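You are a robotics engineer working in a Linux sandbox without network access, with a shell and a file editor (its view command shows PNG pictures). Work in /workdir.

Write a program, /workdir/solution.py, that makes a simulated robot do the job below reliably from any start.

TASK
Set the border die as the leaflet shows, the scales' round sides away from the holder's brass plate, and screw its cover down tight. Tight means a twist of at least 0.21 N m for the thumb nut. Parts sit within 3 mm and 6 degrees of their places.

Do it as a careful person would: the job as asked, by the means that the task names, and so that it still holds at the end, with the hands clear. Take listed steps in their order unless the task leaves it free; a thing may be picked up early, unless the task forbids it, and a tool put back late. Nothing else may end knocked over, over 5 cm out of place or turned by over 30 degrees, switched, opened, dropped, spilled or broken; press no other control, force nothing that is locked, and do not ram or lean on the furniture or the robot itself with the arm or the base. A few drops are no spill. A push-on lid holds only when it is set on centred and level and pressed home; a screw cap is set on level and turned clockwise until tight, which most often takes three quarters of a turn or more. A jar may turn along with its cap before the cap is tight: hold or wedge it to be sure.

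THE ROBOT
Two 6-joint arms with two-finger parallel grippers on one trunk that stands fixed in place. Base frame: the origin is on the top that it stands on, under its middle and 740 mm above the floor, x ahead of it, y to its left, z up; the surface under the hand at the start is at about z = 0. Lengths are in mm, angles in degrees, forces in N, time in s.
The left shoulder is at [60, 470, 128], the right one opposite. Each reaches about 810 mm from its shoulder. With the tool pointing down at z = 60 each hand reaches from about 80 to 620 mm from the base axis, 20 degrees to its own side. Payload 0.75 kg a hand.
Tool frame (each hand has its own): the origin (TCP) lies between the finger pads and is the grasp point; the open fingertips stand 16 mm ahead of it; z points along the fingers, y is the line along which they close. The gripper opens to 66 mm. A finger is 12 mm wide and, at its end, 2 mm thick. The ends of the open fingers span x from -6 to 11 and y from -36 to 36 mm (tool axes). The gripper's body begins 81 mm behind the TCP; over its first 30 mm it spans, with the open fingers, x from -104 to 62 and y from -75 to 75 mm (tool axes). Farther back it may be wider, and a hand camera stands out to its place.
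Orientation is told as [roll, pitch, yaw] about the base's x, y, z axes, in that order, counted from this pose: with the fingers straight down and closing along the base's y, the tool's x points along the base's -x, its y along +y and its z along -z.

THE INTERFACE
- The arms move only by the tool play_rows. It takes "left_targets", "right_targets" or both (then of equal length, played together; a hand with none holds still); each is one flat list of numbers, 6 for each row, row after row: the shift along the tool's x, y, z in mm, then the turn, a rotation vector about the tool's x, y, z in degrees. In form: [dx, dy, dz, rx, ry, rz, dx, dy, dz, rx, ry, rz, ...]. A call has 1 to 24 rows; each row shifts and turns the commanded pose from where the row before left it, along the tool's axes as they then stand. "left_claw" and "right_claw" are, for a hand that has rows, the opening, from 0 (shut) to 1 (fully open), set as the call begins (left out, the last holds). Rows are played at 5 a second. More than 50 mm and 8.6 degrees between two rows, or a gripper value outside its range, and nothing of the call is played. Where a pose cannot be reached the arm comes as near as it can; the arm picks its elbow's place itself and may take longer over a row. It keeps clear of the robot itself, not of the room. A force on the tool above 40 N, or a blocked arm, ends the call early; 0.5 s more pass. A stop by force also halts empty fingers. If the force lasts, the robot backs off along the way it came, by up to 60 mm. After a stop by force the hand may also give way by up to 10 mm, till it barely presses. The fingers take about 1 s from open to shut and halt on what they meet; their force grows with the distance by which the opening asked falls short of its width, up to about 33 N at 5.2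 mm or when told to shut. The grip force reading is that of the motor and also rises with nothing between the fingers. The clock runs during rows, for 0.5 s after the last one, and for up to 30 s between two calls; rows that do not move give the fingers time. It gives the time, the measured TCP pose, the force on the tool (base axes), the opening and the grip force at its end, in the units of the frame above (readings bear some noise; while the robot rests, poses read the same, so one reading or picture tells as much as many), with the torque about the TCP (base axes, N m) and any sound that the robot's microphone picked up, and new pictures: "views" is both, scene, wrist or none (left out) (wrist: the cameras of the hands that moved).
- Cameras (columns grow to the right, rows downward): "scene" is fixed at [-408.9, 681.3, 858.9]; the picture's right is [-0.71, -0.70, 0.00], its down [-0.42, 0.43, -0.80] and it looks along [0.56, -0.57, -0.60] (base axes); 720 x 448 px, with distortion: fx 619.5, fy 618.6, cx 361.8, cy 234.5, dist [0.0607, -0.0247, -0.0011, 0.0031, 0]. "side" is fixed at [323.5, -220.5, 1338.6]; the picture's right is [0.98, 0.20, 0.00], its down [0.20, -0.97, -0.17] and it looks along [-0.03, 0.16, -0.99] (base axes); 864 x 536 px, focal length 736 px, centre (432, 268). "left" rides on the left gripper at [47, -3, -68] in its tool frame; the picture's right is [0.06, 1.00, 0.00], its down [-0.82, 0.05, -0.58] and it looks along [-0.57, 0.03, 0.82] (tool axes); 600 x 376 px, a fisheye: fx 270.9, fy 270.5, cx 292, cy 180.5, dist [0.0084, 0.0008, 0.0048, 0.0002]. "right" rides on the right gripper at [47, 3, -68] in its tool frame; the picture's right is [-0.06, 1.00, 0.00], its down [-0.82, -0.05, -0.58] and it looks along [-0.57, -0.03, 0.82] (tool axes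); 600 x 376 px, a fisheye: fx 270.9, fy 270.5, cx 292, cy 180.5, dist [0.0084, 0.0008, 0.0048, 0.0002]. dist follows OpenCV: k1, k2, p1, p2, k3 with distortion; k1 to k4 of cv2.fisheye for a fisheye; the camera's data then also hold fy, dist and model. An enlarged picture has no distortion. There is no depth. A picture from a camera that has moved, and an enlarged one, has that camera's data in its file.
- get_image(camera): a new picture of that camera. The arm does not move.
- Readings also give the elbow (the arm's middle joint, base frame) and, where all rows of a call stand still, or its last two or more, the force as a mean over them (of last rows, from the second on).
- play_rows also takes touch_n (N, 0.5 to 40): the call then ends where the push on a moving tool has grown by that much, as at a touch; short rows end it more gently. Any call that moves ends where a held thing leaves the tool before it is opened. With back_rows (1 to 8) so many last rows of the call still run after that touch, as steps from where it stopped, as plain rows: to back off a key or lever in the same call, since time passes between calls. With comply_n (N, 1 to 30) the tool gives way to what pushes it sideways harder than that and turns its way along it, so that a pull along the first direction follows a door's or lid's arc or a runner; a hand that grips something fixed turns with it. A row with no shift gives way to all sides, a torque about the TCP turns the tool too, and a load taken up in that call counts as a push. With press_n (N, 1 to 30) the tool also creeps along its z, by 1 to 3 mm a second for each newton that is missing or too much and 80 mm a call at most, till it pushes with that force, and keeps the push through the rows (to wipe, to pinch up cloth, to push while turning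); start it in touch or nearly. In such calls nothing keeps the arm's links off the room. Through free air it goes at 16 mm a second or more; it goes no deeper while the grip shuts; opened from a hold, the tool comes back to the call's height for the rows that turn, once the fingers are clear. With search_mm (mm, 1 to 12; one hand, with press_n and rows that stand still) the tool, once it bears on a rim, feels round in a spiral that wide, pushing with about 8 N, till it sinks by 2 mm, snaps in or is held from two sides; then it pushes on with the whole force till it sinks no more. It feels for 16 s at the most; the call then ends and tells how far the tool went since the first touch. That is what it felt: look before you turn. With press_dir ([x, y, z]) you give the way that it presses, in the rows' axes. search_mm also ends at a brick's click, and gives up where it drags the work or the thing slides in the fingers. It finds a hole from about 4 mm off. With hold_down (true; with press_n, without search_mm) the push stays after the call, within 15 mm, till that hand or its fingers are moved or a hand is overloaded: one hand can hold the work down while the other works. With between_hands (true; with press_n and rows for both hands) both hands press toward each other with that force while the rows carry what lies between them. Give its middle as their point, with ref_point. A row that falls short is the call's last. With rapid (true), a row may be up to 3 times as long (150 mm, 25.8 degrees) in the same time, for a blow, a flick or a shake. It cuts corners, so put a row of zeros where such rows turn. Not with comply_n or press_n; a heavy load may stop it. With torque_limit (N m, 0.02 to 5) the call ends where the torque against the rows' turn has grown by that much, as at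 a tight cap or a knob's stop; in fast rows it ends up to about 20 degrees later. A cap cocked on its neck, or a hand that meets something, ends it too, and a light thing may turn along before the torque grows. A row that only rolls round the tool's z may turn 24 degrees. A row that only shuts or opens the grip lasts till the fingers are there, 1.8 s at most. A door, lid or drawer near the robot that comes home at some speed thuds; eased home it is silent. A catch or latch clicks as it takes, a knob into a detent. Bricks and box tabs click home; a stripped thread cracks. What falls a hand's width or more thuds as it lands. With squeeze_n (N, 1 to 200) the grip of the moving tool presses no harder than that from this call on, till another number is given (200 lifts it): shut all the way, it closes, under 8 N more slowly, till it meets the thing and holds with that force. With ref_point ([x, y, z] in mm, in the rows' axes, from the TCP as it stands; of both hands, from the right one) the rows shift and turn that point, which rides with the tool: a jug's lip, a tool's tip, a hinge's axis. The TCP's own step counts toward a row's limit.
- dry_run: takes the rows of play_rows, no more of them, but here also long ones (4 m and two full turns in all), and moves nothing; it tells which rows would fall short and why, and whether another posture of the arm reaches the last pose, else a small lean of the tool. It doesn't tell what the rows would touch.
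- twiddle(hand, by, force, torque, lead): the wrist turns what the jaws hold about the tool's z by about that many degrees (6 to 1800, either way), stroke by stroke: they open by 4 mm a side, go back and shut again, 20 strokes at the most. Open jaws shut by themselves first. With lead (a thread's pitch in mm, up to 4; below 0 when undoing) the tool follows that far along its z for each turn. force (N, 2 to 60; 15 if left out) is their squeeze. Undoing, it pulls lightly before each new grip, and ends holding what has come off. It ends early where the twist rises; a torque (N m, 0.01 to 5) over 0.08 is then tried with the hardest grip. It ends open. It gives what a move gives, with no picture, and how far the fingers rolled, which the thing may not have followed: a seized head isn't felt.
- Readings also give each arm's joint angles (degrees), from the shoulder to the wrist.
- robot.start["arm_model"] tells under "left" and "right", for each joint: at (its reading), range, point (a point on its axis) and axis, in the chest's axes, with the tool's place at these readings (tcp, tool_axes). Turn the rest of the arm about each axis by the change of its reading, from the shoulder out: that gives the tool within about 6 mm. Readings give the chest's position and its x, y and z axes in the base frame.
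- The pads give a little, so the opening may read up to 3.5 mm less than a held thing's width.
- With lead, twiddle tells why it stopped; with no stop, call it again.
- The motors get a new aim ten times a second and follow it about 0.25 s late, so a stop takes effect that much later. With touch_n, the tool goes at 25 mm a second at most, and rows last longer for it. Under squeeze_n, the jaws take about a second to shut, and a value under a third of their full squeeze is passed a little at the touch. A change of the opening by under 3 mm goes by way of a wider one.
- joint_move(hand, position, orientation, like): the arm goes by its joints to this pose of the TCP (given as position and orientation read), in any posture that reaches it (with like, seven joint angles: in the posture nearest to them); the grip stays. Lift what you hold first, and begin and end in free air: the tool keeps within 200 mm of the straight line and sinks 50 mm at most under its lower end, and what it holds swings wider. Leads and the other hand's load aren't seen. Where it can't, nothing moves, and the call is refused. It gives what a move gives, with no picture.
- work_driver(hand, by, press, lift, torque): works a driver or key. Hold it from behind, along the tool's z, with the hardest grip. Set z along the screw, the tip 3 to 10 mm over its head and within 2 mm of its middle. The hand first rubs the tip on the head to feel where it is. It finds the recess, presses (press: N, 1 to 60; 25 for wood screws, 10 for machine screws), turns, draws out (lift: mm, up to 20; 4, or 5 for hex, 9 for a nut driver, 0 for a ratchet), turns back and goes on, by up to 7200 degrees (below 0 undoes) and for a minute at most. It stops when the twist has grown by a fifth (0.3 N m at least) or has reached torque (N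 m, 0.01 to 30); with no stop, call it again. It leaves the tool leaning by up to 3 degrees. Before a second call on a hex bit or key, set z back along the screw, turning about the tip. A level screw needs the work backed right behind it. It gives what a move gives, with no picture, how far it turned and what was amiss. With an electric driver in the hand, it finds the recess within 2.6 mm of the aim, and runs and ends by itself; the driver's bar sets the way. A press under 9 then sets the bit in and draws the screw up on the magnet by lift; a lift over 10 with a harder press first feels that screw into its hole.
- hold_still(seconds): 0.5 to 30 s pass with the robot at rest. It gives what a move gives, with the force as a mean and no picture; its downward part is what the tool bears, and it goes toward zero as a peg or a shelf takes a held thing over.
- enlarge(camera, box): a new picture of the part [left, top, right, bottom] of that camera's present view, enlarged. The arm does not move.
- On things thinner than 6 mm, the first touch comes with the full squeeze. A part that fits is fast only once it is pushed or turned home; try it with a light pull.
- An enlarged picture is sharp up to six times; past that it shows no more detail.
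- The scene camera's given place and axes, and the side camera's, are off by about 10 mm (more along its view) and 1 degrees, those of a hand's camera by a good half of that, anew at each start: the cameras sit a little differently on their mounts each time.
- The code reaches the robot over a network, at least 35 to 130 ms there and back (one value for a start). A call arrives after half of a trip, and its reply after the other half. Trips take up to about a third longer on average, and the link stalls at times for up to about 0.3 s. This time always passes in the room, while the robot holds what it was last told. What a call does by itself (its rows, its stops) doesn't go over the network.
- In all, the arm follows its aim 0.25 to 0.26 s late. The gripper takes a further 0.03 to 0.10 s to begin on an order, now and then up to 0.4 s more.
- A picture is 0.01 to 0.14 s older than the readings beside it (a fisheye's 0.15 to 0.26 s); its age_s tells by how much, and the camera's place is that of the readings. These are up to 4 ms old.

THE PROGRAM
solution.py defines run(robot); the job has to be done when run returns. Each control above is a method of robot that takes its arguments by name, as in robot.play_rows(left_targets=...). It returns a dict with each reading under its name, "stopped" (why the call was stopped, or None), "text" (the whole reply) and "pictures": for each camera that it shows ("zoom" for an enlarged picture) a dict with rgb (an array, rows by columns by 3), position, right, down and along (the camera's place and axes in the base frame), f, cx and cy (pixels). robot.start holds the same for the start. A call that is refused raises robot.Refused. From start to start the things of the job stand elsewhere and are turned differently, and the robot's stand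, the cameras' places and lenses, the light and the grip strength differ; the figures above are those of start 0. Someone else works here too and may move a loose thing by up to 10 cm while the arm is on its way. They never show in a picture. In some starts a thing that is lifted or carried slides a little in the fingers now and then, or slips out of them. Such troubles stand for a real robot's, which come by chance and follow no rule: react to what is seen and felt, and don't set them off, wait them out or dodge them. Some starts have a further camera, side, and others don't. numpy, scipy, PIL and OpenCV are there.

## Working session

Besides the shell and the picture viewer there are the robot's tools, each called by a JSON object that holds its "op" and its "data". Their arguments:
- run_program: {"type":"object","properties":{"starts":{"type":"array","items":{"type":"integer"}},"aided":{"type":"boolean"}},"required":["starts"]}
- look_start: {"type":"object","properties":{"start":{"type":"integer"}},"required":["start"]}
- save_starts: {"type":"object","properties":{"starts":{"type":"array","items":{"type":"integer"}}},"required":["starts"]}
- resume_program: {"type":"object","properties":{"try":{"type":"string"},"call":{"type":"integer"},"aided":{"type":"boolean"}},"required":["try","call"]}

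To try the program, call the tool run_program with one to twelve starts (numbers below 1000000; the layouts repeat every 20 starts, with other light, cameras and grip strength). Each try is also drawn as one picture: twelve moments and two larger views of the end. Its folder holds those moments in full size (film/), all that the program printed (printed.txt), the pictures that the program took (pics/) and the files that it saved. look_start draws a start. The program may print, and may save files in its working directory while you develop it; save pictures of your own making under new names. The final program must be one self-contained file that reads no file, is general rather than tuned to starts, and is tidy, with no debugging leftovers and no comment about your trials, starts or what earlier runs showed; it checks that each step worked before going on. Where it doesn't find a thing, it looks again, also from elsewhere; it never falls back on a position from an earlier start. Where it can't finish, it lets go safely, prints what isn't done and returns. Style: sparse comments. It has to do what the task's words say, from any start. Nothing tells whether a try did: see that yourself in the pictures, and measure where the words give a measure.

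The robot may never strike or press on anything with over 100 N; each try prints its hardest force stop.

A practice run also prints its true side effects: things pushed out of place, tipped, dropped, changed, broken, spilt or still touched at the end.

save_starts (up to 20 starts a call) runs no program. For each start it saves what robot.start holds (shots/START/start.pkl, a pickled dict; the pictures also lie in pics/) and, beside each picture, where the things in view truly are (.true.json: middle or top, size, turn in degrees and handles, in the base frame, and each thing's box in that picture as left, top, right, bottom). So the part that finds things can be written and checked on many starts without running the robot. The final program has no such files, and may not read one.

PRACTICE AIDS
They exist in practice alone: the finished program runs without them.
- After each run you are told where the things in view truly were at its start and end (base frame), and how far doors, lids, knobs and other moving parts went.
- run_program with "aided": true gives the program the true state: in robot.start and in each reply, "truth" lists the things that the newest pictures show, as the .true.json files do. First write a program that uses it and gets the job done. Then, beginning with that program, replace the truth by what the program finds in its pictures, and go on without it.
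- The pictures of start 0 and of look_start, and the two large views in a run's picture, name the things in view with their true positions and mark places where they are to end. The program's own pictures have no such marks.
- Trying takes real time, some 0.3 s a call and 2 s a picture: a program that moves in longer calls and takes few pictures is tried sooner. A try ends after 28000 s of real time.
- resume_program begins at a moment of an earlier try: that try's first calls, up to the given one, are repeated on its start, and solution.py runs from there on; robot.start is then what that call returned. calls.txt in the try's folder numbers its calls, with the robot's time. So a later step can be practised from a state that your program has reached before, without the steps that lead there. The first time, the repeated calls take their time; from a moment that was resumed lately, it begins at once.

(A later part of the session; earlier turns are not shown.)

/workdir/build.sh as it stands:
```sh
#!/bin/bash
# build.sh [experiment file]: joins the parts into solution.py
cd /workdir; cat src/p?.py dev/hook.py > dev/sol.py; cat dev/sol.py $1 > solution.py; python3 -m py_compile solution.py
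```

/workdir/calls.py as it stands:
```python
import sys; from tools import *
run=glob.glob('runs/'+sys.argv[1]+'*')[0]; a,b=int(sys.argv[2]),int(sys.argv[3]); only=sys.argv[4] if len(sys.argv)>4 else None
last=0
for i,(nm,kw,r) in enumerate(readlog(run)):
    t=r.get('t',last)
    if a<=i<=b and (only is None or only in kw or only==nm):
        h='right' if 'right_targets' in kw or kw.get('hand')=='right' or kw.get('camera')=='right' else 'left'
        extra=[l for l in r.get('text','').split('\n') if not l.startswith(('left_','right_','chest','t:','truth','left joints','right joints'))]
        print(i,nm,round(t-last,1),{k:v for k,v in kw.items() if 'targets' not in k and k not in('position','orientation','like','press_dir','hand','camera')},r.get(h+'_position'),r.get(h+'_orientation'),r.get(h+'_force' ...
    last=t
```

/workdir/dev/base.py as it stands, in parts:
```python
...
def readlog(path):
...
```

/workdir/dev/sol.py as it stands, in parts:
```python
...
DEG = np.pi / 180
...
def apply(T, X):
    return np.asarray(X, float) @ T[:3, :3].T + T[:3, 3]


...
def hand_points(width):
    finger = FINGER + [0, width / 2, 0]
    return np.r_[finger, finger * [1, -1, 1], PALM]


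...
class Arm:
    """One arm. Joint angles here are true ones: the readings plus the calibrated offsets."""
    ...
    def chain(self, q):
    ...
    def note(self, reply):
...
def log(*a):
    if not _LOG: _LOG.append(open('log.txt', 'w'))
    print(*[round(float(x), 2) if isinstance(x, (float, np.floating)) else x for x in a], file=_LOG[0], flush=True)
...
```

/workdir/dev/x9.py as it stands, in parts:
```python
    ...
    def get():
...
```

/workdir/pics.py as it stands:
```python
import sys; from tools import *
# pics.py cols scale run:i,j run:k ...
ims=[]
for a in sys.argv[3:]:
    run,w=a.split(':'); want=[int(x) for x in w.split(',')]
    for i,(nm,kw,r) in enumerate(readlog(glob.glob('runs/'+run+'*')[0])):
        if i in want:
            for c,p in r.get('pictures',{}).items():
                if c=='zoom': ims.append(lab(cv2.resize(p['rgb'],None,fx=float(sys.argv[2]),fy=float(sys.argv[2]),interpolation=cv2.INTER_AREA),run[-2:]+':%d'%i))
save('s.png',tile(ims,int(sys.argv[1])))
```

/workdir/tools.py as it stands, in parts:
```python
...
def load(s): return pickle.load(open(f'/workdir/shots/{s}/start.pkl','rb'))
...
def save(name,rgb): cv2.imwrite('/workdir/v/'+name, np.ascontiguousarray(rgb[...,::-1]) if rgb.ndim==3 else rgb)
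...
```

```bash
cd /workdir; cat > dl.sh <<'E'
for r in "$@"; do echo "=== $r"; grep -E 'TROUBLE|FETCHED|DROPPED|FAILED|missing|found nut|plan |look |stopped' runs/$r/log.txt | sed -E 's/the force on the tool changed.*/touch/; s/ +/ /g; s/([0-9]{2,})\.[0-9]*/\1/g; s/stopped in row//' | awk '!/^plan/ || ($0 !~ /True/ && $5!=0)' | awk '!(/^ look/ && / 0.0 0.0$/) && !(/^found nut 0.[789]/ && / 0.0 0.0$/)' | cut -c1-110 | uniq; done
E
bash dl.sh 027_start109 027_start111 027_start114 027_start118; (nohup python3 - > /tmp/rep.txt 2>&1 <<'E' &
E
)
```

```text
=== 027_start109
FETCHED nut [361 211 51] [([363, 212, 52], 1)]
DROPPED nut [183 139 103 ]
found nut 0.83 [139 197 14] 69 -148
plan nut left 13 30 False [145 0. 0.] 0.0
 look nut 0.84 [-1.59 0.91 -0.91] 69 -148
plan nut left 13 30 False [145 0. 0.] 0.0
 look nut 0.82 [ 0.46 -0.43 -0.14] 68 -149
plan nut left 12 30 False [145 0. 0.] 0.0
 [111 stopped:  7 (left hand): the force on the tool passed its limit at 40 N (the readings are from after the
 [115 stopped:  5 (left hand): the arm was blocked (hand on something outside); the commanded pose is now the 
 [120 stopped: stopped (left hand): the force on the tool passed its limit at 40 N (the readings are from afte
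FETCHED nut [170 1.43 37] [([173, 2.0, 38], 1)]
DROPPED nut [427 -59 98 ]
found nut 0.84 [ 452 -106 11] 180 0.0
plan nut right 39 135 False [340 30 26] 90
 look nut 0.61 [-2.17 -0.02 2.08] 180 0.0
plan nut right 38 135 False [340 30 26] 90
plan nut left 13 45 False [340 60 12] 0.0
 look nut 0.83 [ 7.27 1.05 -1.13] 90 165
plan nut left 21 45 False [340 60 12] 0.0
 look nut 0.63 [-0.02 0.18 0.08] 90 165
plan nut left 20 45 False [340 60 12] 0.0
 [192 stopped:  9 (left hand): touch
FETCHED nut [338 67 49] [([340, 67, 50], 0)]
DROPPED nut [201 281 105]
found nut 0.63 [ 293 -481 12] 0.0 0.0
FETCHED nut [ 299 -152 51] [([301, -153, 52], 0)]
 look green 0.97 [ 0.62 -1.94 -0.52] 0.0 48
DROPPED green [ 249 -194 101]
found nut 0.61 [ 292 -482 12] 0.0 0.0
plan green right 16 45 False [325 0. 12] 0.0
 look green 0.96 [0.05 1.22 1.13] 89 123
plan green right 13 45 False [325 0. 12] 0.0
 [302 stopped:  3 (right hand): touch
 [303 stopped:  4 (right hand): touch
TROUBLE the fingers met something on the way to a part
missing ['nut']
found nut 0.86 [230 233 25] 69 77
plan green right 20 60 False [325 -30 12] 0.0
 look green 0.88 [ 3.79 0.07 -0.1 ] 89 121
plan green right 18 60 False [325 -30 12] 0.0
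 look green 0.93 [ 0. -0.44 0.3 ] 0.0 30
FETCHED green [325 -30 57] [([328, -31, 57], 0)]
plan nut left 11 45 False [340 60 12] 0.0
 look nut 0.82 [-0.49 0.59 0.91] 69 77
plan nut left 9.8 45 False [340 60 12] 0.0
DROPPED nut [422 138 103]
missing ['nut']
found nut 0.63 [410 138 30 ] 70 -43
plan nut left 15 30 False [310 -60 12] 0.0
 look nut 0.7 [-3.87 -4.55 8.13] 69 -43
plan nut left 9.62 30 False [310 -60 12] 0.0
 look nut 0.78 [-2.87 1. 1.04] 70 -30
plan nut left 9.79 30 False [310 -60 12] 0.0
 [462 stopped:  4 (left hand): touch
 [463 stopped:  4 (left hand): touch
TROUBLE the fingers met something on the way to a part
found nut 0.64 [ 293 -481 12] 0.0 0.0
FETCHED nut [ 296 -117 52] [([299, -117, 53], 0)]
plan red right 30 90 False [130 30 9.75] 90
 look red 0.94 [-0.92 -0.52 -0.46] 90 -154
plan red right 29 90 False [130 30 9.75] 90
plan red left 13 45 False [130 0. 0.] 0.0
 look red 0.99 [0.17 2.11 0.72] 89 44
plan red left 12 45 False [130 0. 0.] 0.0
 look red 0.98 [-0.42 -0.71 0.26] 0.0 -119
DROPPED red [346 61 78]
found nut 0.62 [ 293 -482 12 ] 0.0 0.0
 look red 0.99 [-0.48 -0.09 -1.2 ] 0.0 -28
FETCHED red [360 66 58] [([363, 66, 59], 0)]
DROPPED nut [267 174 101]
found nut 0.82 [238 153 25] 69 18
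found nut 0.64 [ 293 -481 12] 0.0 0.0
plan nut left 28 60 False [145 60 0.] 0.0
 look nut 0.68 [-0.57 0.27 1.1 ] 68 20
plan nut left 25 60 False [145 60 0.] 0.0
FETCHED nut [144 55 34] [([148, 56, 34], 1)]
=== 027_start111
FETCHED nut [178 -32 41] [([180, -32, 39], 1)]
DROPPED nut [201 294 86]
found nut 0.73 [184 257 12] 69 -43
plan nut left 15 30 False [160 0. 0.] 0.0
 look nut 0.81 [-0. -0.67 1.38] 69 -41
plan nut left 12 30 False [160 0. 0.] 0.0
FETCHED nut [159 -2.63 37] [([161, -1.0, 37], 1)]
DROPPED nut [ 349 -151 95]
found nut 0.82 [ 363 -212 21] 69 -27
plan nut right 11 45 False [325 180 12] 0.0
 look nut 0.86 [1.06 1.4 4.85] 69 -23
plan nut right 9.79 45 False [325 180 12] 0.0
FETCHED nut [326 183 51] [([327, 185, 52], 0)]
DROPPED nut [223 271 56]
found nut 0.61 [227 272 23] 69 -136
plan nut left 13 45 False [ 250 -120 12] 0.0
 look nut 0.58 [-0.8 -0.38 2.3 ] 68 -137
plan nut left 11 45 False [ 250 -120 12] 0.0
FETCHED nut [ 250 -122 51] [([251, -120, 51], 1)]
DROPPED nut [ 318 -155 96]
 look nut 0.72 [ 0.29 0.65 -0.75] 180 0.0
plan nut right 41 135 False [325 180 26] 90
 look nut 0.68 [-0.48 0.62 -0.19] 180 0.0
plan nut right 39 135 False [325 180 26] 90
plan nut left 13 45 False [325 180 12] 0.0
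 look nut 0.9 [ 0.63 0.66 -2.77] 90 134
plan nut left 17 45 False [325 180 12] 0.0
FETCHED nut [327 177 51] [([328, 178, 52], 1)]
DROPPED nut [375 237 101]
found nut 0.64 [378 237 26 ] 70 -42
plan nut left 11 45 False [ 340 -120 12] 0.0
 look nut 0.85 [-0.04 0.16 -0.19] 69 -41
plan nut left 10 45 False [ 340 -120 12] 0.0
FETCHED nut [ 339 -121 53] [([341, -120, 53], 1)]
 look red 0.98 [ 0.53 -0.23 -1.79] 0.0 69
DROPPED red [ 377 -214 84]
plan red right 30 60 False [160 30 0.] 0.0
 look red 0.9 [ 0.91 -0.78 0.04] 90 -150
plan red right 21 45 False [160 0. 0.] 0.0
 look red 0.94 [0.22 0.2 0.48] 89 -150
plan red right 17 45 False [160 0. 0.] 0.0
 look red 0.96 [-0.56 2.24 0.87] 0.0 -150
FETCHED red [161 4.81 46] [([162, 5.0, 46], 1)]
DROPPED nut [219 55 99]
found nut 0.81 [225 1.05 23] 68 29
plan nut right 18 60 False [ 250 -120 12] 0.0
 look nut 0.65 [-1.84 1.22 1.52] 87 29
plan nut right 19 60 False [ 250 -120 12] 0.0
FETCHED nut [ 249 -120 51] [([251, -118, 51], 1)]
=== 027_start114
FETCHED nut [158 5.8 36] [([160, 5.0, 36], 1)]
DROPPED nut [229 24 70]
FETCHED nut [220 8.5 52] [([221, 10, 52], 1)]
DROPPED nut [ 217 -134 79]
found nut 0.73 [ 264 -107 23] 70 76
plan nut right 41 90 False [160 60 14] 90
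 look nut 0.9 [0.8 5.9 2.82] 69 78
TROUBLE no way was found to grip or set the nut part
found nut 0.68 [ 264 -107 23] 71 77
plan nut right 41 90 False [160 60 14] 90
 look nut 0.9 [0.84 5.76 3.11] 69 78
TROUBLE no way was found to grip or set the nut part
found nut 0.62 [ 263 -111 23] 70 76
plan nut right 15 45 False [160 0. 0.] 0.0
 look nut 0.89 [2.24 9.45 2.78] 69 78
TROUBLE no way was found to grip or set the nut part
found nut 0.6 [266 -97 23] 69 59
TROUBLE no way was found to grip or set the nut part
found nut 0.76 [ 264 -106 24 ] 70 75
plan nut right 43 75 False [145 0. 14] 90
 look nut 0.7 [-0.49 0.95 1.34] 70 75
TROUBLE no way was found to grip or set the nut part
found nut 0.67 [ 263 -110 23] 70 88
plan nut right 34 120 False [160 60 14] 90
 look nut 0.76 [-0.05 8.75 2.69] 70 78
TROUBLE no way was found to grip or set the nut part
FAILED no way was found to grip or set the nut part
TROUBLE no way was found to grip or set the nut part
found nut 0.74 [ 264 -107 23 ] 71 76
plan nut right 41 75 False [235 -90 26] 90
 look nut 0.68 [-0.31 1.47 0.66] 71 76
TROUBLE no way was found to grip or set the nut part
found nut 0.7 [ 264 -107 24] 70 75
plan nut right 23 45 False [235 -90 12] 0.0
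 look nut 0.63 [1.47 6.52 1.24] 69 76
TROUBLE no way was found to grip or set the nut part
found nut 0.75 [ 263 -106 23] 71 77
TROUBLE no way was found to grip or set the nut part
found nut 0.7 [ 263 -107 23 ] 71 76
plan nut right 41 90 False [235 -90 26] 90
 look nut 0.91 [1.13 6.05 3.19] 69 78
TROUBLE no way was found to grip or set the nut part
found nut 0.7 [ 263 -107 24] 71 75
plan nut right 41 90 False [235 -90 26] 90
 look nut 0.93 [1.37 5.71 2.16] 69 78
TROUBLE no way was found to grip or set the nut part
FAILED no way was found to grip or set the nut part
TROUBLE no way was found to grip or set the nut part
found nut 0.73 [ 264 -106 23] 71 77
plan nut right 43 90 False [160 60 14] 90
 look nut 0.91 [1.02 5.71 2.79] 69 78
TROUBLE no way was found to grip or set the nut part
found nut 0.73 [ 263 -107 23] 71 77
plan nut right 41 90 False [160 60 14] 90
 look nut 0.91 [1.24 6.14 2.61] 69 78
TROUBLE no way was found to grip or set the nut part
found nut 0.82 [ 264 -101 23] 70 77
TROUBLE no way was found to grip or set the nut part
found nut 0.64 [ 249 -315 13] 72 90
plan nut right 23 30 False [160 0. 0.] 0.0
TROUBLE the nut part is not where it was
found nut 0.76 [ 264 -107 23] 71 76
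plan nut right 42 90 False [160 60 14] 90
 look nut 0.86 [0.96 5.85 2.96] 69 78
TROUBLE no way was found to grip or set the nut part
FAILED no way was found to grip or set the nut part
TROUBLE no way was found to grip or set the nut part
found nut 0.71 [ 264 -107 24] 71 76
plan nut right 24 45 False [235 -90 12] 0.0
 look nut 0.58 [1.58 6.16 0.9 ] 69 77
TROUBLE no way was found to grip or set the nut part
found nut 0.62 [267 -97 25] 70 60
TROUBLE no way was found to grip or set the nut part
found nut 0.71 [ 263 -106 23] 71 77
plan nut right 42 75 False [235 -90 26] 90
 look nut 0.87 [1.65 5.36 2.69] 69 78
TROUBLE no way was found to grip or set the nut part
found nut 0.75 [ 264 -107 23] 70 75
plan nut right 24 45 False [235 -90 12] 0.0
 look nut 0.65 [1.21 6.54 1.48] 69 77
TROUBLE no way was found to grip or set the nut part
found nut 0.71 [ 264 -105 23 ] 71 76
TROUBLE no way was found to grip or set the nut part
FAILED no way was found to grip or set the nut part
TROUBLE no way was found to grip or set the nut part
found nut 0.59 [ 262 -104 23] 87 89
plan nut right 33 120 False [160 90 14] 90
 look nut 0.64 [ 0.99 -1.18 1.74] 71 76
TROUBLE no way was found to grip or set the nut part
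found nut 0.71 [ 263 -107 23 ] 71 76
plan nut right 41 75 False [145 0. 14] 90
 look nut 0.69 [-0.35 1.64 1.61] 70 76
TROUBLE no way was found to grip or set the nut part
found nut 0.6 [ 263 -111 24] 70 76
plan nut right 15 45 False [160 0. 0.] 0.0
 look nut 0.93 [2.46 9.89 3.18] 69 78
TROUBLE no way was found to grip or set the nut part
found nut 0.73 [ 264 -107 23] 71 76
plan nut right 41 90 False [160 60 14] 90
 look nut 0.92 [1.21 5.92 2.98] 69 78
TROUBLE no way was found to grip or set the nut part
found nut 0.75 [ 264 -107 23] 70 76
plan nut right 42 105 False [160 60 14] 90
 look nut 0.74 [0.08 5.56 1.95] 69 78
TROUBLE no way was found to grip or set the nut part
FAILED no way was found to grip or set the nut part
TROUBLE no way was found to grip or set the nut part
found nut 0.63 [ 263 -111 23] 70 76
plan nut right 18 45 False [ 250 -120 12] 0.0
 look nut 0.9 [2.44 9.81 2.91] 69 78
TROUBLE no way was found to grip or set the nut part
found nut 0.68 [ 263 -107 23] 71 77
plan nut right 41 90 False [235 -90 26] 90
 look nut 0.89 [1.23 5.94 3.02] 69 78
TROUBLE no way was found to grip or set the nut part
found nut 0.71 [ 264 -107 23] 71 76
TROUBLE no way was found to grip or set the nut part
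found nut 0.73 [ 263 -107 24] 71 76
TROUBLE no way was found to grip or set the nut part
found nut 0.72 [ 264 -107 23] 71 76
plan nut right 41 75 False [235 -90 26] 90
 look nut 0.88 [1.56 5.39 2.75] 69 78
TROUBLE no way was found to grip or set the nut part
FAILED no way was found to grip or set the nut part
=== 027_start118
FETCHED nut [174 272 44] [([181, 272, 44], 0)]
DROPPED nut [310 176 102]
found nut 0.75 [282 168 27] 68 -12
plan nut left 17 45 False [ 280 -150 12] 0.0
 look nut 0.63 [-0.11 2.15 -1.41] 69 -13
plan nut left 17 45 False [ 280 -150 12] 0.0
FETCHED nut [ 282 -152 53] [([291, -150, 53], 1)]
DROPPED nut [ 315 -127 112]
found nut 0.77 [ 266 -150 25] 180 0.0
plan nut right 41 135 False [340 180 26] 90
 look nut 0.73 [-0.33 -0.79 -0.12] 180 0.0
plan nut right 40 135 False [340 180 26] 90
TROUBLE a pose is out of reach
found nut 0.79 [ 253 -148 25] 180 0.0
plan nut right 43 135 False [220 120 26] 90
 look nut 0.61 [-2.99 -0.27 0.95] 180 0.0
plan nut right 42 135 False [220 120 26] 90
plan nut left 14 45 False [220 120 12] 0.0
TROUBLE the nut part is not where it was
found nut 0.73 [232 109 27] 87 93
plan nut left 20 45 False [220 120 12] 0.0
TROUBLE the nut part is not where it was
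found nut 0.86 [232 121 27] 89 89
plan nut left 22 60 False [220 150 12] 0.0
 look nut 0.77 [0.35 0.19 1.3 ] 89 91
plan nut left 22 60 False [220 150 12] 0.0
FETCHED nut [218 151 53] [([227, 152, 53], 0)]
DROPPED nut [377 290 94]
missing ['nut']
found nut 0.75 [499 390 15] 67 150
TROUBLE no way was found to grip or set the nut part
found nut 0.74 [499 392 11] 69 148
TROUBLE no way was found to grip or set the nut part
found nut 0.7 [499 392 11] 68 148
TROUBLE no way was found to grip or set the nut part
FETCHED nut [204 -94 52] [([214, -93, 53], 0)]
DROPPED nut [ 403 -173 78]
found nut 0.85 [ 469 -174 12] 180 0.0
found nut 0.71 [499 394 10] 68 148
plan nut right 39 135 False [340 180 26] 90
 look nut 0.77 [-1.5 -0.47 0.65] 180 0.0
plan nut right 38 135 False [340 180 26] 90
plan nut left 13 45 False [220 120 12] 0.0
 look nut 0.67 [ 1.5 -1.87 -4.23] 69 -179
plan nut left 9.58 30 False [325 180 12] 0.0
FETCHED nut [324 181 52] [([332, 184, 51], 1)]
DROPPED nut [304 267 101 ]
found nut 0.75 [345 244 27] 69 31
found nut 0.69 [499 393 10] 68 148
plan nut left 10 30 False [220 -60 12] 0.0
 look nut 0.87 [ 1.04 1.21 -0.09] 68 31
plan nut left 9.49 30 False [220 -60 12] 0.0
 [500 stopped:  3 (left hand): touch
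 [501 stopped:  5 (left hand): touch
TROUBLE the fingers met something on the way to a part
found nut 0.75 [345 244 27] 69 31
found nut 0.61 [278 31 47 ] 70 90
plan nut left 13 45 False [ 235 -120 12] 0.0
TROUBLE the nut part is not where it was
found nut 0.76 [345 244 27] 69 31
found nut 0.69 [498 392 12] 69 148
plan nut left 15 30 False [220 -60 12] 0.0
 look nut 0.85 [ 1.61 1.66 -0.53] 68 31
plan nut left 14 30 False [220 -60 12] 0.0
FETCHED nut [221 -64 51] [([230, -62, 52], 0)]
 look green 1.0 [-1.08 -1.34 0.34] 0.0 57
DROPPED green [ 402 -206 70]
found nut 0.64 [ 285 -484 12] 0.0 0.0
plan green right 20 60 False [220 0. 12] 0.0
 look green 0.87 [-2.81 -0.32 3.3 ] 88 -153
plan green right 18 60 False [220 0. 12] 0.0
 look green 0.98 [-0.79 1.13 -0.75] 0.0 0.71
FETCHED green [218 6.75 56] [([228, 8.0, 58], 1)]
DROPPED nut [178 126 113]
found nut 0.72 [499 393 10] 68 149
missing ['nut']
found nut 0.79 [499 390 15] 67 150
found nut 0.74 [121 94 16] 69 -88
plan nut right 30 60 False [220 -60 26] 90
 look nut 0.75 [-1.08 -0.46 -2.98] 69 -86
plan nut right 28 60 False [220 -60 26] 90
 [740 stopped:  12 (right hand): touch
plan nut right 13 45 False [220 -60 12] 0.0
 look nut 0.73 [-1.42 -0.33 -0.1 ] 91 -44
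plan nut right 12 45 False [220 -60 12] 0.0
FETCHED nut [220 -58 53 ] [([230, -56, 53], 1)]
```

```bash
cd /workdir; python3 calls.py 027_start109 104 122 | cut -c1-330; grep -n -B12 -A12 '111 stopped' runs/027_start109/log.txt | cut -c1-150 | grep -v settle; python3 calls.py 027_start103 134 146 | cut -c1-400; python3 - <<'E'
from tools import *
L=readlog('runs/027_start103'); print(L[140][2]['text'][:1500]); print(L[0][2]['arm_model']['left'])
E
```

```text
104 play_rows 1.4 {'left_claw': 0.0} [136.8, 208.8, 27.3] [2.5, -38.1, -62.2] [0.8, -1.0, 0.2] 28.8 
105 play_rows 2.8 {} [143.5, 207.4, 62.8] [4.0, -40.4, -61.9] [-0.8, 3.3, -1.7] 28.8 
106 enlarge 0.0 {'box': [180, 0, 420, 190]} None None None None 
107 play_rows 5.6 {} [190.5, 9.4, 33.4] [0.4, 24.6, 3.6] [-6.7, 9.0, 6.3] 28.8 
108 play_rows 1.0 {} [190.5, 9.3, 33.5] [0.4, 24.6, 3.6] [-4.6, 3.7, 6.3] 28.8 
109 enlarge 0.0 {'box': [180, 0, 420, 190]} None None None None 
110 play_rows 3.4 {} [196.4, 8.4, 30.6] [-3.7, 49.2, 1.4] [-5.8, 16.1, 20.2] 28.8 
111 play_rows 1.8 {} [196.9, 8.5, 34.6] [-3.3, 50.7, 1.6] [1.8, -2.5, 1.6] 28.8 stops so far: 1, the hardest at 40 N stopped in row 7 (left hand): the force on the tool passed its limit at 40 N (the readings are from after the stop); the commanded pose is now the measured one
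112 play_rows 2.5 {} [189.7, 5.3, 38.3] [-7.5, 52.0, -3.9] [4.3, 10.6, 3.3] 28.8 stops so far: 1, the hardest at 40 N
113 play_rows 2.6 {} [189.5, 4.4, 38.7] [-7.8, 52.2, -4.1] [8.3, 10.9, 7.6] 28.8 stops so far: 1, the hardest at 40 N
114 play_rows 2.5 {} [189.4, 3.5, 38.2] [-8.5, 51.9, -4.5] [10.4, 14.1, 8.7] 28.8 stops so far: 1, the hardest at 40 N
115 play_rows 1.5 {} [189.4, 3.9, 38.0] [-8.3, 52.0, -4.5] [1.4, -0.8, 1.5] 28.8 stops so far: 2, the hardest at 40 N stopped in row 5 (left hand): the arm was blocked (hand on something outside); the commanded pose is now the measured one
116 play_rows 2.6 {} [189.3, 3.5, 37.9] [-8.6, 51.8, -4.6] [10.6, -0.5, 8.1] 28.8 stops so far: 2, the hardest at 40 N
117 play_rows 4.0 {} [189.1, 2.8, 37.8] [-8.4, 51.8, -4.3] [8.2, 9.9, 19.0] 28.8 stops so far: 2, the hardest at 40 N
118 play_rows 1.1 {'left_claw': 0.6484848484848484} [189.1, 2.8, 37.7] [-8.4, 51.8, -4.3] [7.2, 12.0, 16.4] 42.6 stops so far: 2, the hardest at 40 N
119 play_rows 3.8 {} [210.1, 1.1, 68.8] [-9.4, 52.9, -7.3] [-5.8, 6.8, 0.6] 42.6 stops so far: 2, the hardest at 40 N
120 joint_move 1.7 {} [156.4, -17.7, 43.4] [-7.0, 53.9, -11.3] [5.2, -11.6, 0.3] 42.6 stops so far: 3, the hardest at 40 N stopped (left hand): the force on the tool passed its limit at 40 N (the readings are from after the stop); the commanded pose is now the measured one
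121 play_rows 5.4 {'left_claw': 1.0} [297.8, 377.6, 271.9] [-5.5, 3.6, -14.8] [3.3, -2.6, 2.7] 65.7 stops so far: 3, the hardest at 40 N
122 play_rows 1.0 {'left_claw': 1.0} [297.8, 377.7, 271.9] [-5.5, 3.6, -14.8] [3.2, -1.5, 2.4] 65.7 stops so far: 3, the hardest at 40 N
150-  [pic 103]
151-  held 0.75 17 [-0.16 -0.2   0.49 -0.14  1.08 -0.31] [-1.27 -1.13 18.01]
152-  grip 28.8 31.0
153-  [pic 106]
154-  held 0.91 17 [ 1.74 -0.44 -2.59 -0.38  0.95 -0.27] [ 1.67 -0.41 15.45]
155-  go left [0] -2.92 [153.99   0.51  53.82]
156-  [pic 109]
157-  held 0.65 17 [ -0.48   0.23  -1.     0.04 -23.39   0.01] [-0.55 -0.18 13.95]
159:  [111 stopped: stopped in row 7 (left hand): the force on the tool passed its limit at 40 N (the readings are from after the stop); the commanded
164-  [115 stopped: stopped in row 5 (left hand): the arm was blocked (hand on something outside); the commanded pose is now the measured one]
166-  down [-5.08 29.94  9.85  1.71  0.31  3.55]
167-plan nut right 1.33 0 True [291.69 -65.76  60.83] 0.0
168-  [120 stopped: stopped (left hand): the force on the tool passed its limit at 40 N (the readings are from after the stop); the commanded pose is 
169-  go left [1] -4.08 [290. 420. 270.]
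170-  go right [0] -24.0 [174.55   5.    92.85]
171-  [pic 125]
134 play_rows 3.7 {} [142.5, 510.5, 175.9] [-9.5, -56.4, 107.9] [-0.6, -0.4, -3.6] 30.6 left hand out of reach, approached as far as the arm can: row 15 (row 15: the arm would meet the robot's body; short by 4.0 mm and 2.0 degrees)
135 play_rows 0.9 {} [142.2, 510.3, 175.9] [-9.6, -56.3, 108.1] [0.0, -0.6, -2.1] 30.6 
136 enlarge 0.0 {'box': [180, 0, 420, 190]} None None None None 
137 play_rows 1.7 {'left_claw': 0.0} [142.0, 510.2, 176.0] [-9.7, -56.2, 108.3] [-0.1, 0.3, -3.5] 0.0 
138 play_rows 1.2 {'left_claw': 0.18181818181818182} [142.0, 510.4, 176.1] [-9.7, -56.2, 108.5] [-1.1, 0.1, -1.4] 12.0 
139 play_rows 3.3 {} [176.6, 462.7, 97.2] [1.1, -44.3, 72.7] [1.5, 0.2, 1.6] 12.0 left hand out of reach, approached as far as the arm can: row 13 (row 13: the arm would meet the robot's body; short by 7.0 mm and 1.0 degrees)
140 play_rows 1.4 {'left_claw': 1.0} [164.0, 488.6, 136.3] [11.1, -48.3, 71.4] [1.1, 0.6, 1.5] 65.4 stops so far: 1 stopped in row 4 (left hand): the arm was blocked (arm near the robot's body); the commanded pose is now the measured one
141 play_rows 1.1 {'left_claw': 0.990909090909091} [164.1, 488.5, 135.6] [11.1, -48.2, 71.3] [1.8, 1.7, 2.3] 65.4 stops so far: 1
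142 play_rows 0.8 {} [164.4, 488.2, 134.9] [11.6, -48.5, 70.9] [1.1, 2.2, 5.6] 65.5 left hand out of reach, approached as far as the arm can: row 1 (row 1: the arm would meet the robot's body; short by 5.0 mm and 1.0 degrees) stops so far: 1
143 play_rows 1.3 {'left_claw': 0.9924242424242424} [164.5, 488.1, 134.7] [11.5, -48.4, 70.9] [1.5, 0.8, 4.8] 65.4 stops so far: 1
144 play_rows 1.0 {} [164.6, 488.7, 135.5] [11.5, -48.5, 70.8] [-0.8, 1.7, 1.2] 65.4 stops so far: 2 stopped in row 2 (left hand): the arm was blocked (arm near the robot's body); the commanded pose is now the measured one
145 play_rows 1.2 {'left_claw': 0.990909090909091} [164.6, 488.6, 135.4] [11.5, -48.4, 70.8] [-0.1, 0.9, 1.0] 65.4 stops so far: 2
146 play_rows 0.9 {} [164.9, 488.1, 134.5] [11.8, -48.5, 70.5] [-0.6, 2.2, 3.0] 65.4 left hand out of reach, approached as far as the arm can: row 1 (row 1: the arm would meet the robot's body; short by 5.0 mm and 1.0 degrees) stops so far: 2
t: 356.4
left_position: [164.0, 488.6, 136.3]
left_orientation: [11.1, -48.3, 71.4]
left_force: [1.1, 0.6, 1.5]
left_torque: [0.11, 0.0, -0.02]
left_width: 65.4
left_gripper_force: 0.1
left_joint angles: [54.7, -29.7, 0.0, 150.0, -29.1, 100.2, 136.5]
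left_elbow: [4.0, 548.9, 417.9]
right_position: [285.3, -421.8, 270.4]
right_orientation: [1.0, 1.4, 0.8]
right_force: [0.4, 0.9, 1.0]
right_torque: [-0.01, 0.01, 0.01]
right_width: 66.0
right_gripper_force: 0.0
right_joint angles: [11.0, -23.0, 0.0, 104.8, 1.3, 99.4, 10.4]
right_elbow: [-1.1, -482.0, 426.8]
left joints allow a turn about the tool's z of: [100.0, 0.0]
chest position: [0.0, 0.0, 127.9]
chest axes: [[1.0, 0.0, 0.0], [0.0, 1.0, 0.0], [0.0, 0.0, 1.0]]
stops so far: 1
stopped in row 4 (left hand): the arm was blocked (arm near the robot's body); the commanded pose is now the measured one
{'at': [61.05, 24.28, 0.0, 45.73, 0.01, 111.29, 60.78], 'range': [[-175.0, 175.0], [-104.0, 70.0], [0.0, 0.0], [2.0, 178.0], [-175.0, 175.0], [-105.0, 126.0], [-175.0, 175.0]], 'point': [[60.0, 470.0, -48.0], [60.0, 470.0, 0.0], [60.0, 470.0, 0.0], [146.0, 314.6, 249.0], [237.0, 150.1, 317.4], [282.5, 67.9, 351.6], [281.3, 70.0, 246.9]], 'axis': [[0.0, 0.0, -1.0], [0.875, 0.4841, 0.0], [0.0, 0.0, 0.0], [0.875, 0.4841, 0.0], [-0.4549, 0.8223, -0.3419], [0.875, 0.4841, -0.0001], [0.011, -0.0198, 0.9997]], 'slides': [False, False, False, False, False, False, False], 'tcp': [280.3, 71.8, 151.9], 'tool_axes': [[-0.9999, 0.0038, 0.0103], [0.004, 0.9998, 0.0197], [-0.0103, 0.0198, -0.9998]]}
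```

```bash
cd /workdir; ls runs/027_start109/film runs/027_start109/pics | head -20; ls start0/pics; python3 - <<'E'
from tools import *
s=load(0); im=s['pictures']['scene']['rgb']; save('s.png',cv2.resize(im,None,fx=1.8,fy=1.8,interpolation=cv2.INTER_CUBIC))
E
```

```text
runs/027_start109/film:
00_0s.png
01_39s.png
02_84s.png
03_139s.png
04_234s.png
05_337s.png
06_568s.png
07_839s.png
08_1133s.png
09_1363s.png
10_1596s.png
11_1839s.png

runs/027_start109/pics:
000_left.json
000_left.png
000_right.json
000_right.png
000_scene.json
000_left.json
000_left.png
000_right.json
000_right.png
000_scene.json
000_scene.png
000_side.json
000_side.png
```

View /workdir/v/s.png

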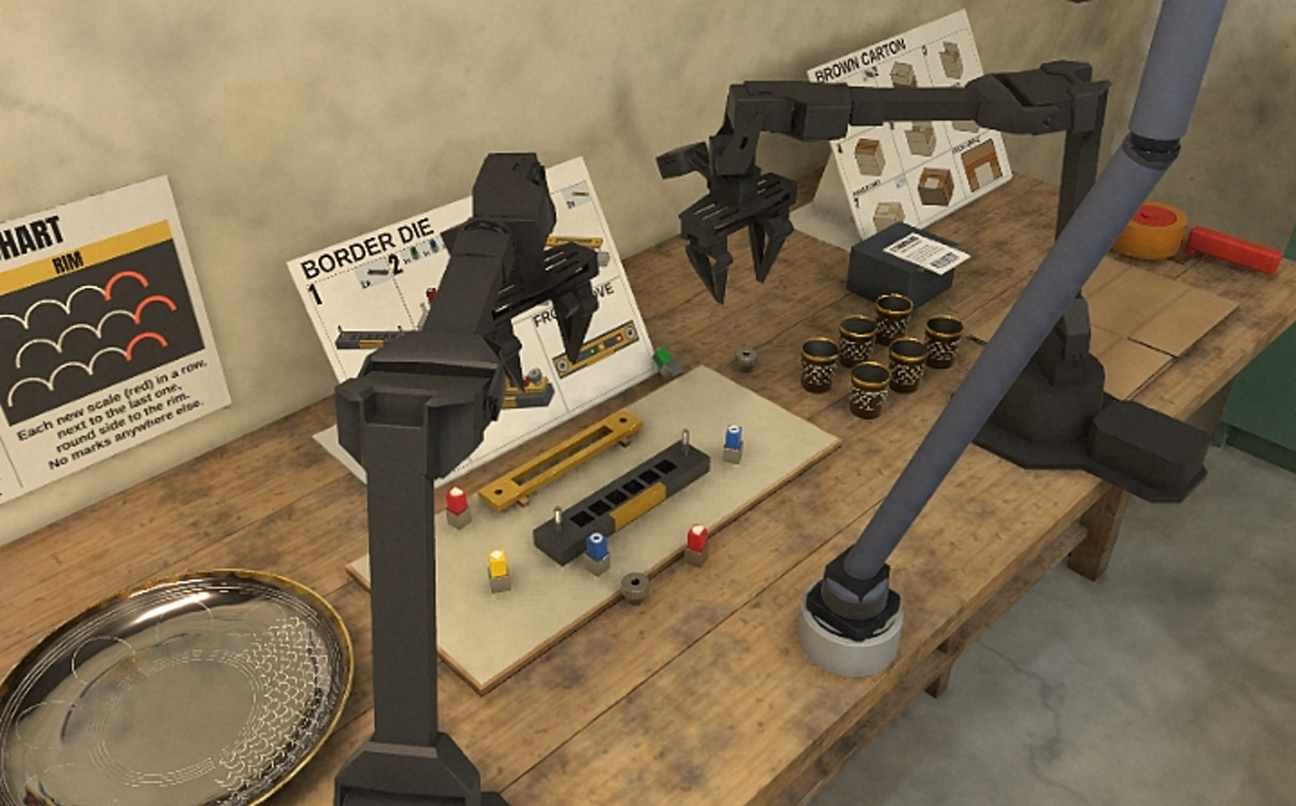

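```bash
cd /workdir; python3 - <<'E'
from tools import *
mx=[];short=0
for run in sorted(glob.glob('runs/02[67]_*')):
    L=readlog(run); e=[r[h+'_joint angles'][3] for n,k,r in L for h in('left','right') if h+'_joint angles' in r]
    s=[(i,[l for l in r['text'].split('\n') if 'out of reach' in l][0][-70:]) for i,(n,k,r) in enumerate(L) if 'out of reach' in r.get('text','')]
    print(run[5:],max(e),np.percentile(e,95).round(),len(s),s[:2])
E
python3 calls.py 027_start101 358 363 | cut -c1-150;python3 calls.py 027_start118 497 502 | cut -c1-150; python3 calls.py 027_start109 299 304 | cut -c1-150; grep -B3 -A14 'a pose is out of reach' runs/027_start118/log.txt | head -8 | cut -c1-150; grep -B12 'a pose is out of reach' runs/027_start118/log.txt | cut -c1-150;  python3 pics.py 4 0.55 027_start101:358,384,411 027_start118:497 027_start109:299,459
```

```text
026_start60 135.9 110.0 0 []
026_start65 128.7 106.0 0 []
026_start66 138.2 109.0 0 []
026_start67 136.7 107.0 0 []
026_start68 118.6 105.0 0 []
026_start69 135.3 114.0 0 []
026_start71 130.0 106.0 0 []
026_start72 150.1 115.0 0 []
026_start73 131.5 105.0 0 []
026_start74 126.6 107.0 0 []
026_start81 139.8 105.0 0 []
026_start82 155.2 106.0 0 []
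027_start100 149.6 115.0 0 []
027_start101 139.3 110.0 0 []
027_start103 153.3 150.0 45 [(115, " the arm would meet the robot's body; short by 8.0 mm and 2.0 degrees)"), (117, " the arm would meet the robot's body; short by 8.0 mm and 2.0 degrees)")]
027_start106 146.3 146.0 14 [(96, " the arm would meet the robot's body; short by 9.0 mm and 0.0 degrees)"), (97, " the arm would meet the robot's body; short by 9.0 mm and 1.0 degrees)")]
027_start109 161.8 110.0 1 [(90, " the arm would meet the robot's body; short by 7.0 mm and 4.0 degrees)")]
027_start111 156.1 127.0 0 []
027_start114 143.8 106.0 0 []
027_start118 149.4 125.0 0 []
358 play_rows 34.2 {'right_claw': 0.8106060606060606} [354.6, 83.1, 79.4] [-0.2, -22.4, 73.0] [-5.7, -9.9, -1.0] 53.8 
359 enlarge 0.0 {'box': [150, 0, 450, 188]} None None None None 
360 play_rows 5.0 {'right_claw': 0.6439393939393939} [359.4, 91.7, 65.4] [-0.3, -22.7, 70.1] [-3.1, -4.9, -0.3] 42.7 
361 play_rows 2.0 {'touch_n': 8} [364.2, 102.9, 45.5] [-0.5, -23.4, 70.1] [6.0, 12.3, 2.2] 42.7 stopped in row 7 (right hand): the force on the tool c
362 play_rows 1.7 {'touch_n': 8} [364.5, 103.3, 45.6] [-0.5, -23.4, 70.0] [1.0, 2.4, 0.8] 42.7 stopped in row 5 (right hand): the force on the tool ch
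363 play_rows 0.9 {'right_claw': 0.646969696969697} [364.7, 103.7, 45.8] [-0.6, -23.5, 70.0] [4.3, 7.3, 2.5] 42.7 
497 play_rows 5.1 {'left_claw': 0.6439393939393939} [368.6, 218.1, 51.5] [2.4, 37.9, -51.8] [-1.6, 1.8, -1.6] 42.7 
498 play_rows 1.8 {} [369.6, 217.8, 54.9] [2.8, 37.9, -51.7] [2.5, -1.9, -0.7] 42.7 
499 play_rows 1.8 {} [368.8, 218.6, 56.6] [2.7, 37.7, -51.7] [-2.1, 2.6, -1.3] 42.7 
500 play_rows 1.2 {'touch_n': 8} [367.1, 219.8, 53.2] [2.6, 37.7, -51.8] [-4.3, 3.8, -1.2] 42.7 stopped in row 3 (left hand): the force on the tool ch
501 play_rows 1.6 {'touch_n': 8} [363.5, 224.8, 43.9] [2.6, 38.3, -51.8] [-1.9, 2.6, -0.6] 42.7 stopped in row 5 (left hand): the force on the tool ch
502 play_rows 1.0 {'left_claw': 0.646969696969697} [363.7, 224.7, 44.0] [2.6, 38.3, -51.8] [-3.9, 3.4, -2.0] 42.7 
299 play_rows 4.7 {'right_claw': 0.4348484848484848} [299.2, -168.8, 51.0] [0.7, -46.0, -150.7] [-1.6, -0.8, -1.0] 29.0 stops so far: 3, the hardest a
300 play_rows 1.8 {} [301.0, -167.2, 52.6] [0.9, -45.3, -151.0] [5.1, 5.8, -1.7] 29.0 stops so far: 3, the hardest at 40 N
301 play_rows 1.7 {} [300.1, -168.9, 55.6] [0.9, -45.5, -151.2] [0.8, 0.3, -2.5] 29.0 stops so far: 3, the hardest at 40 N
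302 play_rows 1.2 {'touch_n': 8} [298.4, -170.3, 54.4] [1.0, -45.4, -151.3] [-5.2, -5.4, 1.2] 29.0 stops so far: 3, the hardest at 40 N stopped in row
303 play_rows 1.4 {'touch_n': 8} [290.2, -173.7, 41.8] [1.2, -46.0, -151.3] [-4.3, -4.2, -0.2] 29.0 stops so far: 3, the hardest at 40 N stopped in ro
304 play_rows 1.0 {'right_claw': 0.4393939393939394} [290.3, -173.6, 41.9] [1.2, -46.0, -151.3] [-3.6, -4.5, -0.2] 29.0 stops so far: 3, the hardest a
  grip 17.1 23.1
  [pic 159]
  held 0.65 17 [-0.48 -0.09  2.97 -0.46  6.68  0.47] [ 9.25 -0.12 18.68]
TROUBLE a pose is out of reach
  go right [0] -3.95 [ 274.25 -149.94   77.74]
  [pic 162]
  held 0.68 17 [ 0.05 -0.03  0.06 -0.03 -0.62  0.04] [ 9.22 -0.14 18.81]
   settle [ 0.32  1.08 -0.46] [0.03 0.1  0.46]
  go right [0] -7.99 [ 223.81 -150.47   79.69]
  [pic 152]
  look nut 0.73 [-0.33 -0.79 -0.12] 180.0 0.0
plan nut right 40.55 135 False [340.  180.   26.8] 90.0
   settle [ 1.39 -1.57 -0.18] [-0.14 -0.17 -0.21]
   settle [-0.58  1.42  0.74] [ 0.07 -0.06  0.48]
   settle [ 0.37 -0.92  0.8 ] [-0.16  0.03 -0.38]
  [pic 156]
  held 0.77 17 [-0.33 -0.44 -0.92 -0.3  -1.04  0.08] [ 8.43  0.61 16.56]
  grip 17.1 23.1
  [pic 159]
  held 0.65 17 [-0.48 -0.09  2.97 -0.46  6.68  0.47] [ 9.25 -0.12 18.68]
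TROUBLE a pose is out of reach
```

View /workdir/v/s.png

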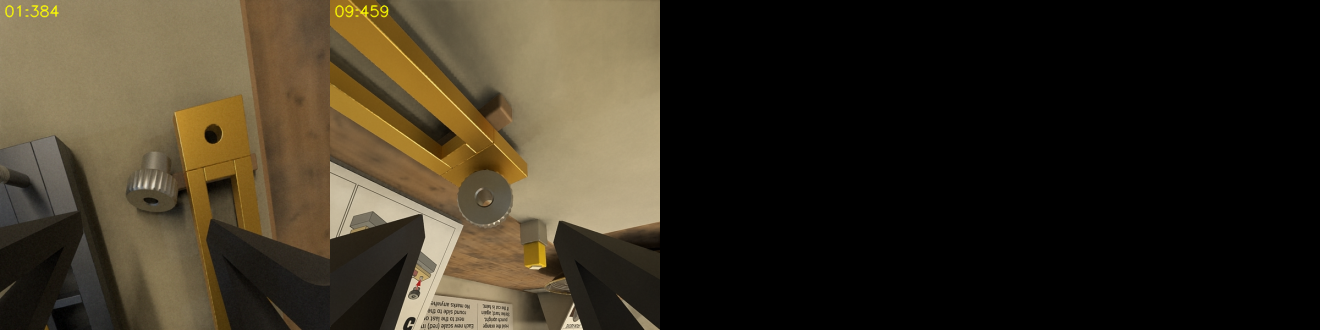

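```bash
cd /workdir; ./build.sh; cat > t61.py <<'E'
from ev import *
rows=[]
for run in sorted(glob.glob('runs/02[567]_*')):
    L=readlog(run)
    class R: start=L[0][2]
    arms={h:Arm(R,h) for h in('left','right')}
    for i,(n,k,r) in enumerate(L):
        if n!='play_rows': continue
        h='left' if 'left_targets' in k else 'right'; a=arms[h]
        if r[h+'_joint angles'][3]<125: continue
        a.note(r); T,ax,pv=a.chain(a.read); X=apply(T,hand_points(a.width))
        d=pv[2]-pv[1]; t=np.clip((X-pv[1])@d/(d@d),0,1); up=norm(X-pv[1]-t[:,None]*d,axis=1)
        low=X[X[:,2]<170]; base=norm((low-pv[1])[:,:2],axis=1).min() if len(low) else 999
        rows.append(('body' in r['text'],run[5:],i,up.min().round(),np.round(base),norm((X-pv[1])[:,:2],axis=1).min().round(),(a.read/DEG).round(),T[:3,3].round(),X[up.argmin()].round()))
seen=set()
for r in rows:
    if r[0] and (r[1],r[3]//5) not in seen: seen.add((r[1],r[3]//5)); print(*r[1:])
print('ok')
ok=[r for r in rows if not r[0] and r[1] not in('027_start103','027_start106')]
for r in sorted(ok,key=lambda r:r[3])[:12]: print(*r[1:])
print()
for r in sorted(ok,key=lambda r:r[5])[:8]: print(*r[1:])
E
python3 t61.py
```

```text
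027_start103 115 97.0 105.0 98.0 [ 63. -10. 142. -27.  85. 146.] [197. 398.  90.] [119. 391. 177.]
027_start103 117 86.0 88.0 88.0 [ 67.  -9. 145. -29.  83. 150.] [191. 403.  82.] [109. 397. 166.]
027_start103 120 82.0 88.0 82.0 [ 66. -11. 145. -29.  85. 148.] [190. 411.  85.] [110. 405. 172.]
027_start103 121 79.0 85.0 79.0 [ 66. -12. 146. -29.  85. 146.] [189. 414.  88.] [109. 408. 174.]
027_start103 124 72.0 74.0 69.0 [ 66. -14. 148. -30.  87. 145.] [187. 426.  94.] [108. 420. 181.]
027_start103 125 68.0 73.0 64.0 [ 67. -16. 149. -30.  88. 144.] [185. 433.  97.] [106. 425. 184.]
027_start103 126 51.0 53.0 40.0 [ 62. -21. 152. -28.  94. 140.] [165. 469. 110.] [ 94. 449. 201.]
027_start103 133 56.0 63.0 19.0 [ 53. -30. 149. -32. 113. 149.] [148. 515. 174.] [ 73. 456. 244.]
027_start103 134 61.0 59.0 23.0 [ 51. -32. 148. -29. 114. 154.] [142. 510. 176.] [102. 482. 212.]
027_start103 139 48.0 40.0 37.0 [ 61. -25. 153. -29.  87. 145.] [177. 463.  97.] [ 94. 455. 181.]
027_start106 96 105.0 106.0 106.0 [129.   6. 146. -43.  76. 160.] [ 82. 287.  46.] [ 34. 367. 117.]
027_start106 103 104.0 105.0 105.0 [129.   6. 146. -43.  76. 160.] [ 82. 287.  45.] [ 34. 368. 117.]
027_start109 90 60.0 59.0 51.0 [  93.  -37.  161.  -55.   34. -100.] [137. 247.  89.] [ 40. 414. 120.]
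ok
027_start109 232 85.0 80.0 40.0 [  1. -51. 160.  57.  65.  28.] [195. 316. 147.] [122. 417. 152.]
027_start109 95 93.0 117.0 68.0 [ 88. -26. 161. -59.  21.  80.] [129. 232.  54.] [ 64. 402. 232.]
027_start109 96 94.0 119.0 72.0 [ 89. -25. 161. -61.  21.  81.] [127. 229.  53.] [ 63. 398. 231.]
027_start109 98 94.0 119.0 91.0 [ 85. -13. 160. -83.  15. 102.] [134. 218.  20.] [ 75. 380. 208.]
027_start109 100 94.0 121.0 92.0 [ 86. -13. 159. -93.  16. 111.] [134. 209.  27.] [ 73. 379. 205.]
027_start109 101 94.0 121.0 92.0 [ 86. -13. 159. -93.  16. 111.] [135. 210.  26.] [ 73. 379. 205.]
027_start109 102 94.0 121.0 92.0 [ 86. -13. 159. -92.  17. 111.] [137. 210.  27.] [ 73. 379. 205.]
027_start109 104 94.0 121.0 92.0 [ 86. -13. 159. -93.  17. 113.] [137. 209.  27.] [ 72. 379. 205.]
026_start82 355 95.0 94.0 94.0 [106. -18. 152. -44.  65. 130.] [ 139. -294.   69.] [  56. -376.  124.]
027_start109 97 95.0 121.0 73.0 [ 89. -25. 160. -61.  21.  81.] [126. 227.  52.] [ 63. 397. 231.]
027_start109 99 95.0 120.0 92.0 [ 86. -13. 159. -89.  16. 108.] [134. 212.  25.] [ 73. 379. 206.]
027_start109 93 96.0 111.0 54.0 [ 93. -34. 161. -55.  30.  78.] [128. 243.  77.] [ 49. 417. 246.]

027_start109 232 85.0 80.0 40.0 [  1. -51. 160.  57.  65.  28.] [195. 316. 147.] [122. 417. 152.]
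027_start109 229 103.0 115.0 47.0 [ 19. -39. 162.  68.  45.  24.] [207. 281. 115.] [107. 464. 260.]
027_start109 230 103.0 115.0 47.0 [ 19. -39. 162.  68.  44.  24.] [207. 282. 115.] [106. 464. 261.]
027_start109 231 103.0 115.0 47.0 [ 19. -39. 162.  68.  44.  24.] [207. 282. 115.] [106. 464. 261.]
027_start109 92 97.0 119.0 54.0 [ 94. -34. 161. -54.  30.  70.] [126. 243.  77.] [ 54. 416. 249.]
027_start109 93 96.0 111.0 54.0 [ 93. -34. 161. -55.  30.  78.] [128. 243.  77.] [ 49. 417. 246.]
027_start111 185 124.0 122.0 58.0 [ 54. -40. 155.  -6.  33.  38.] [207. 290. 103.] [121. 365. 153.]
027_start109 95 93.0 117.0 68.0 [ 88. -26. 161. -59.  21.  80.] [129. 232.  54.] [ 64. 402. 232.]
```

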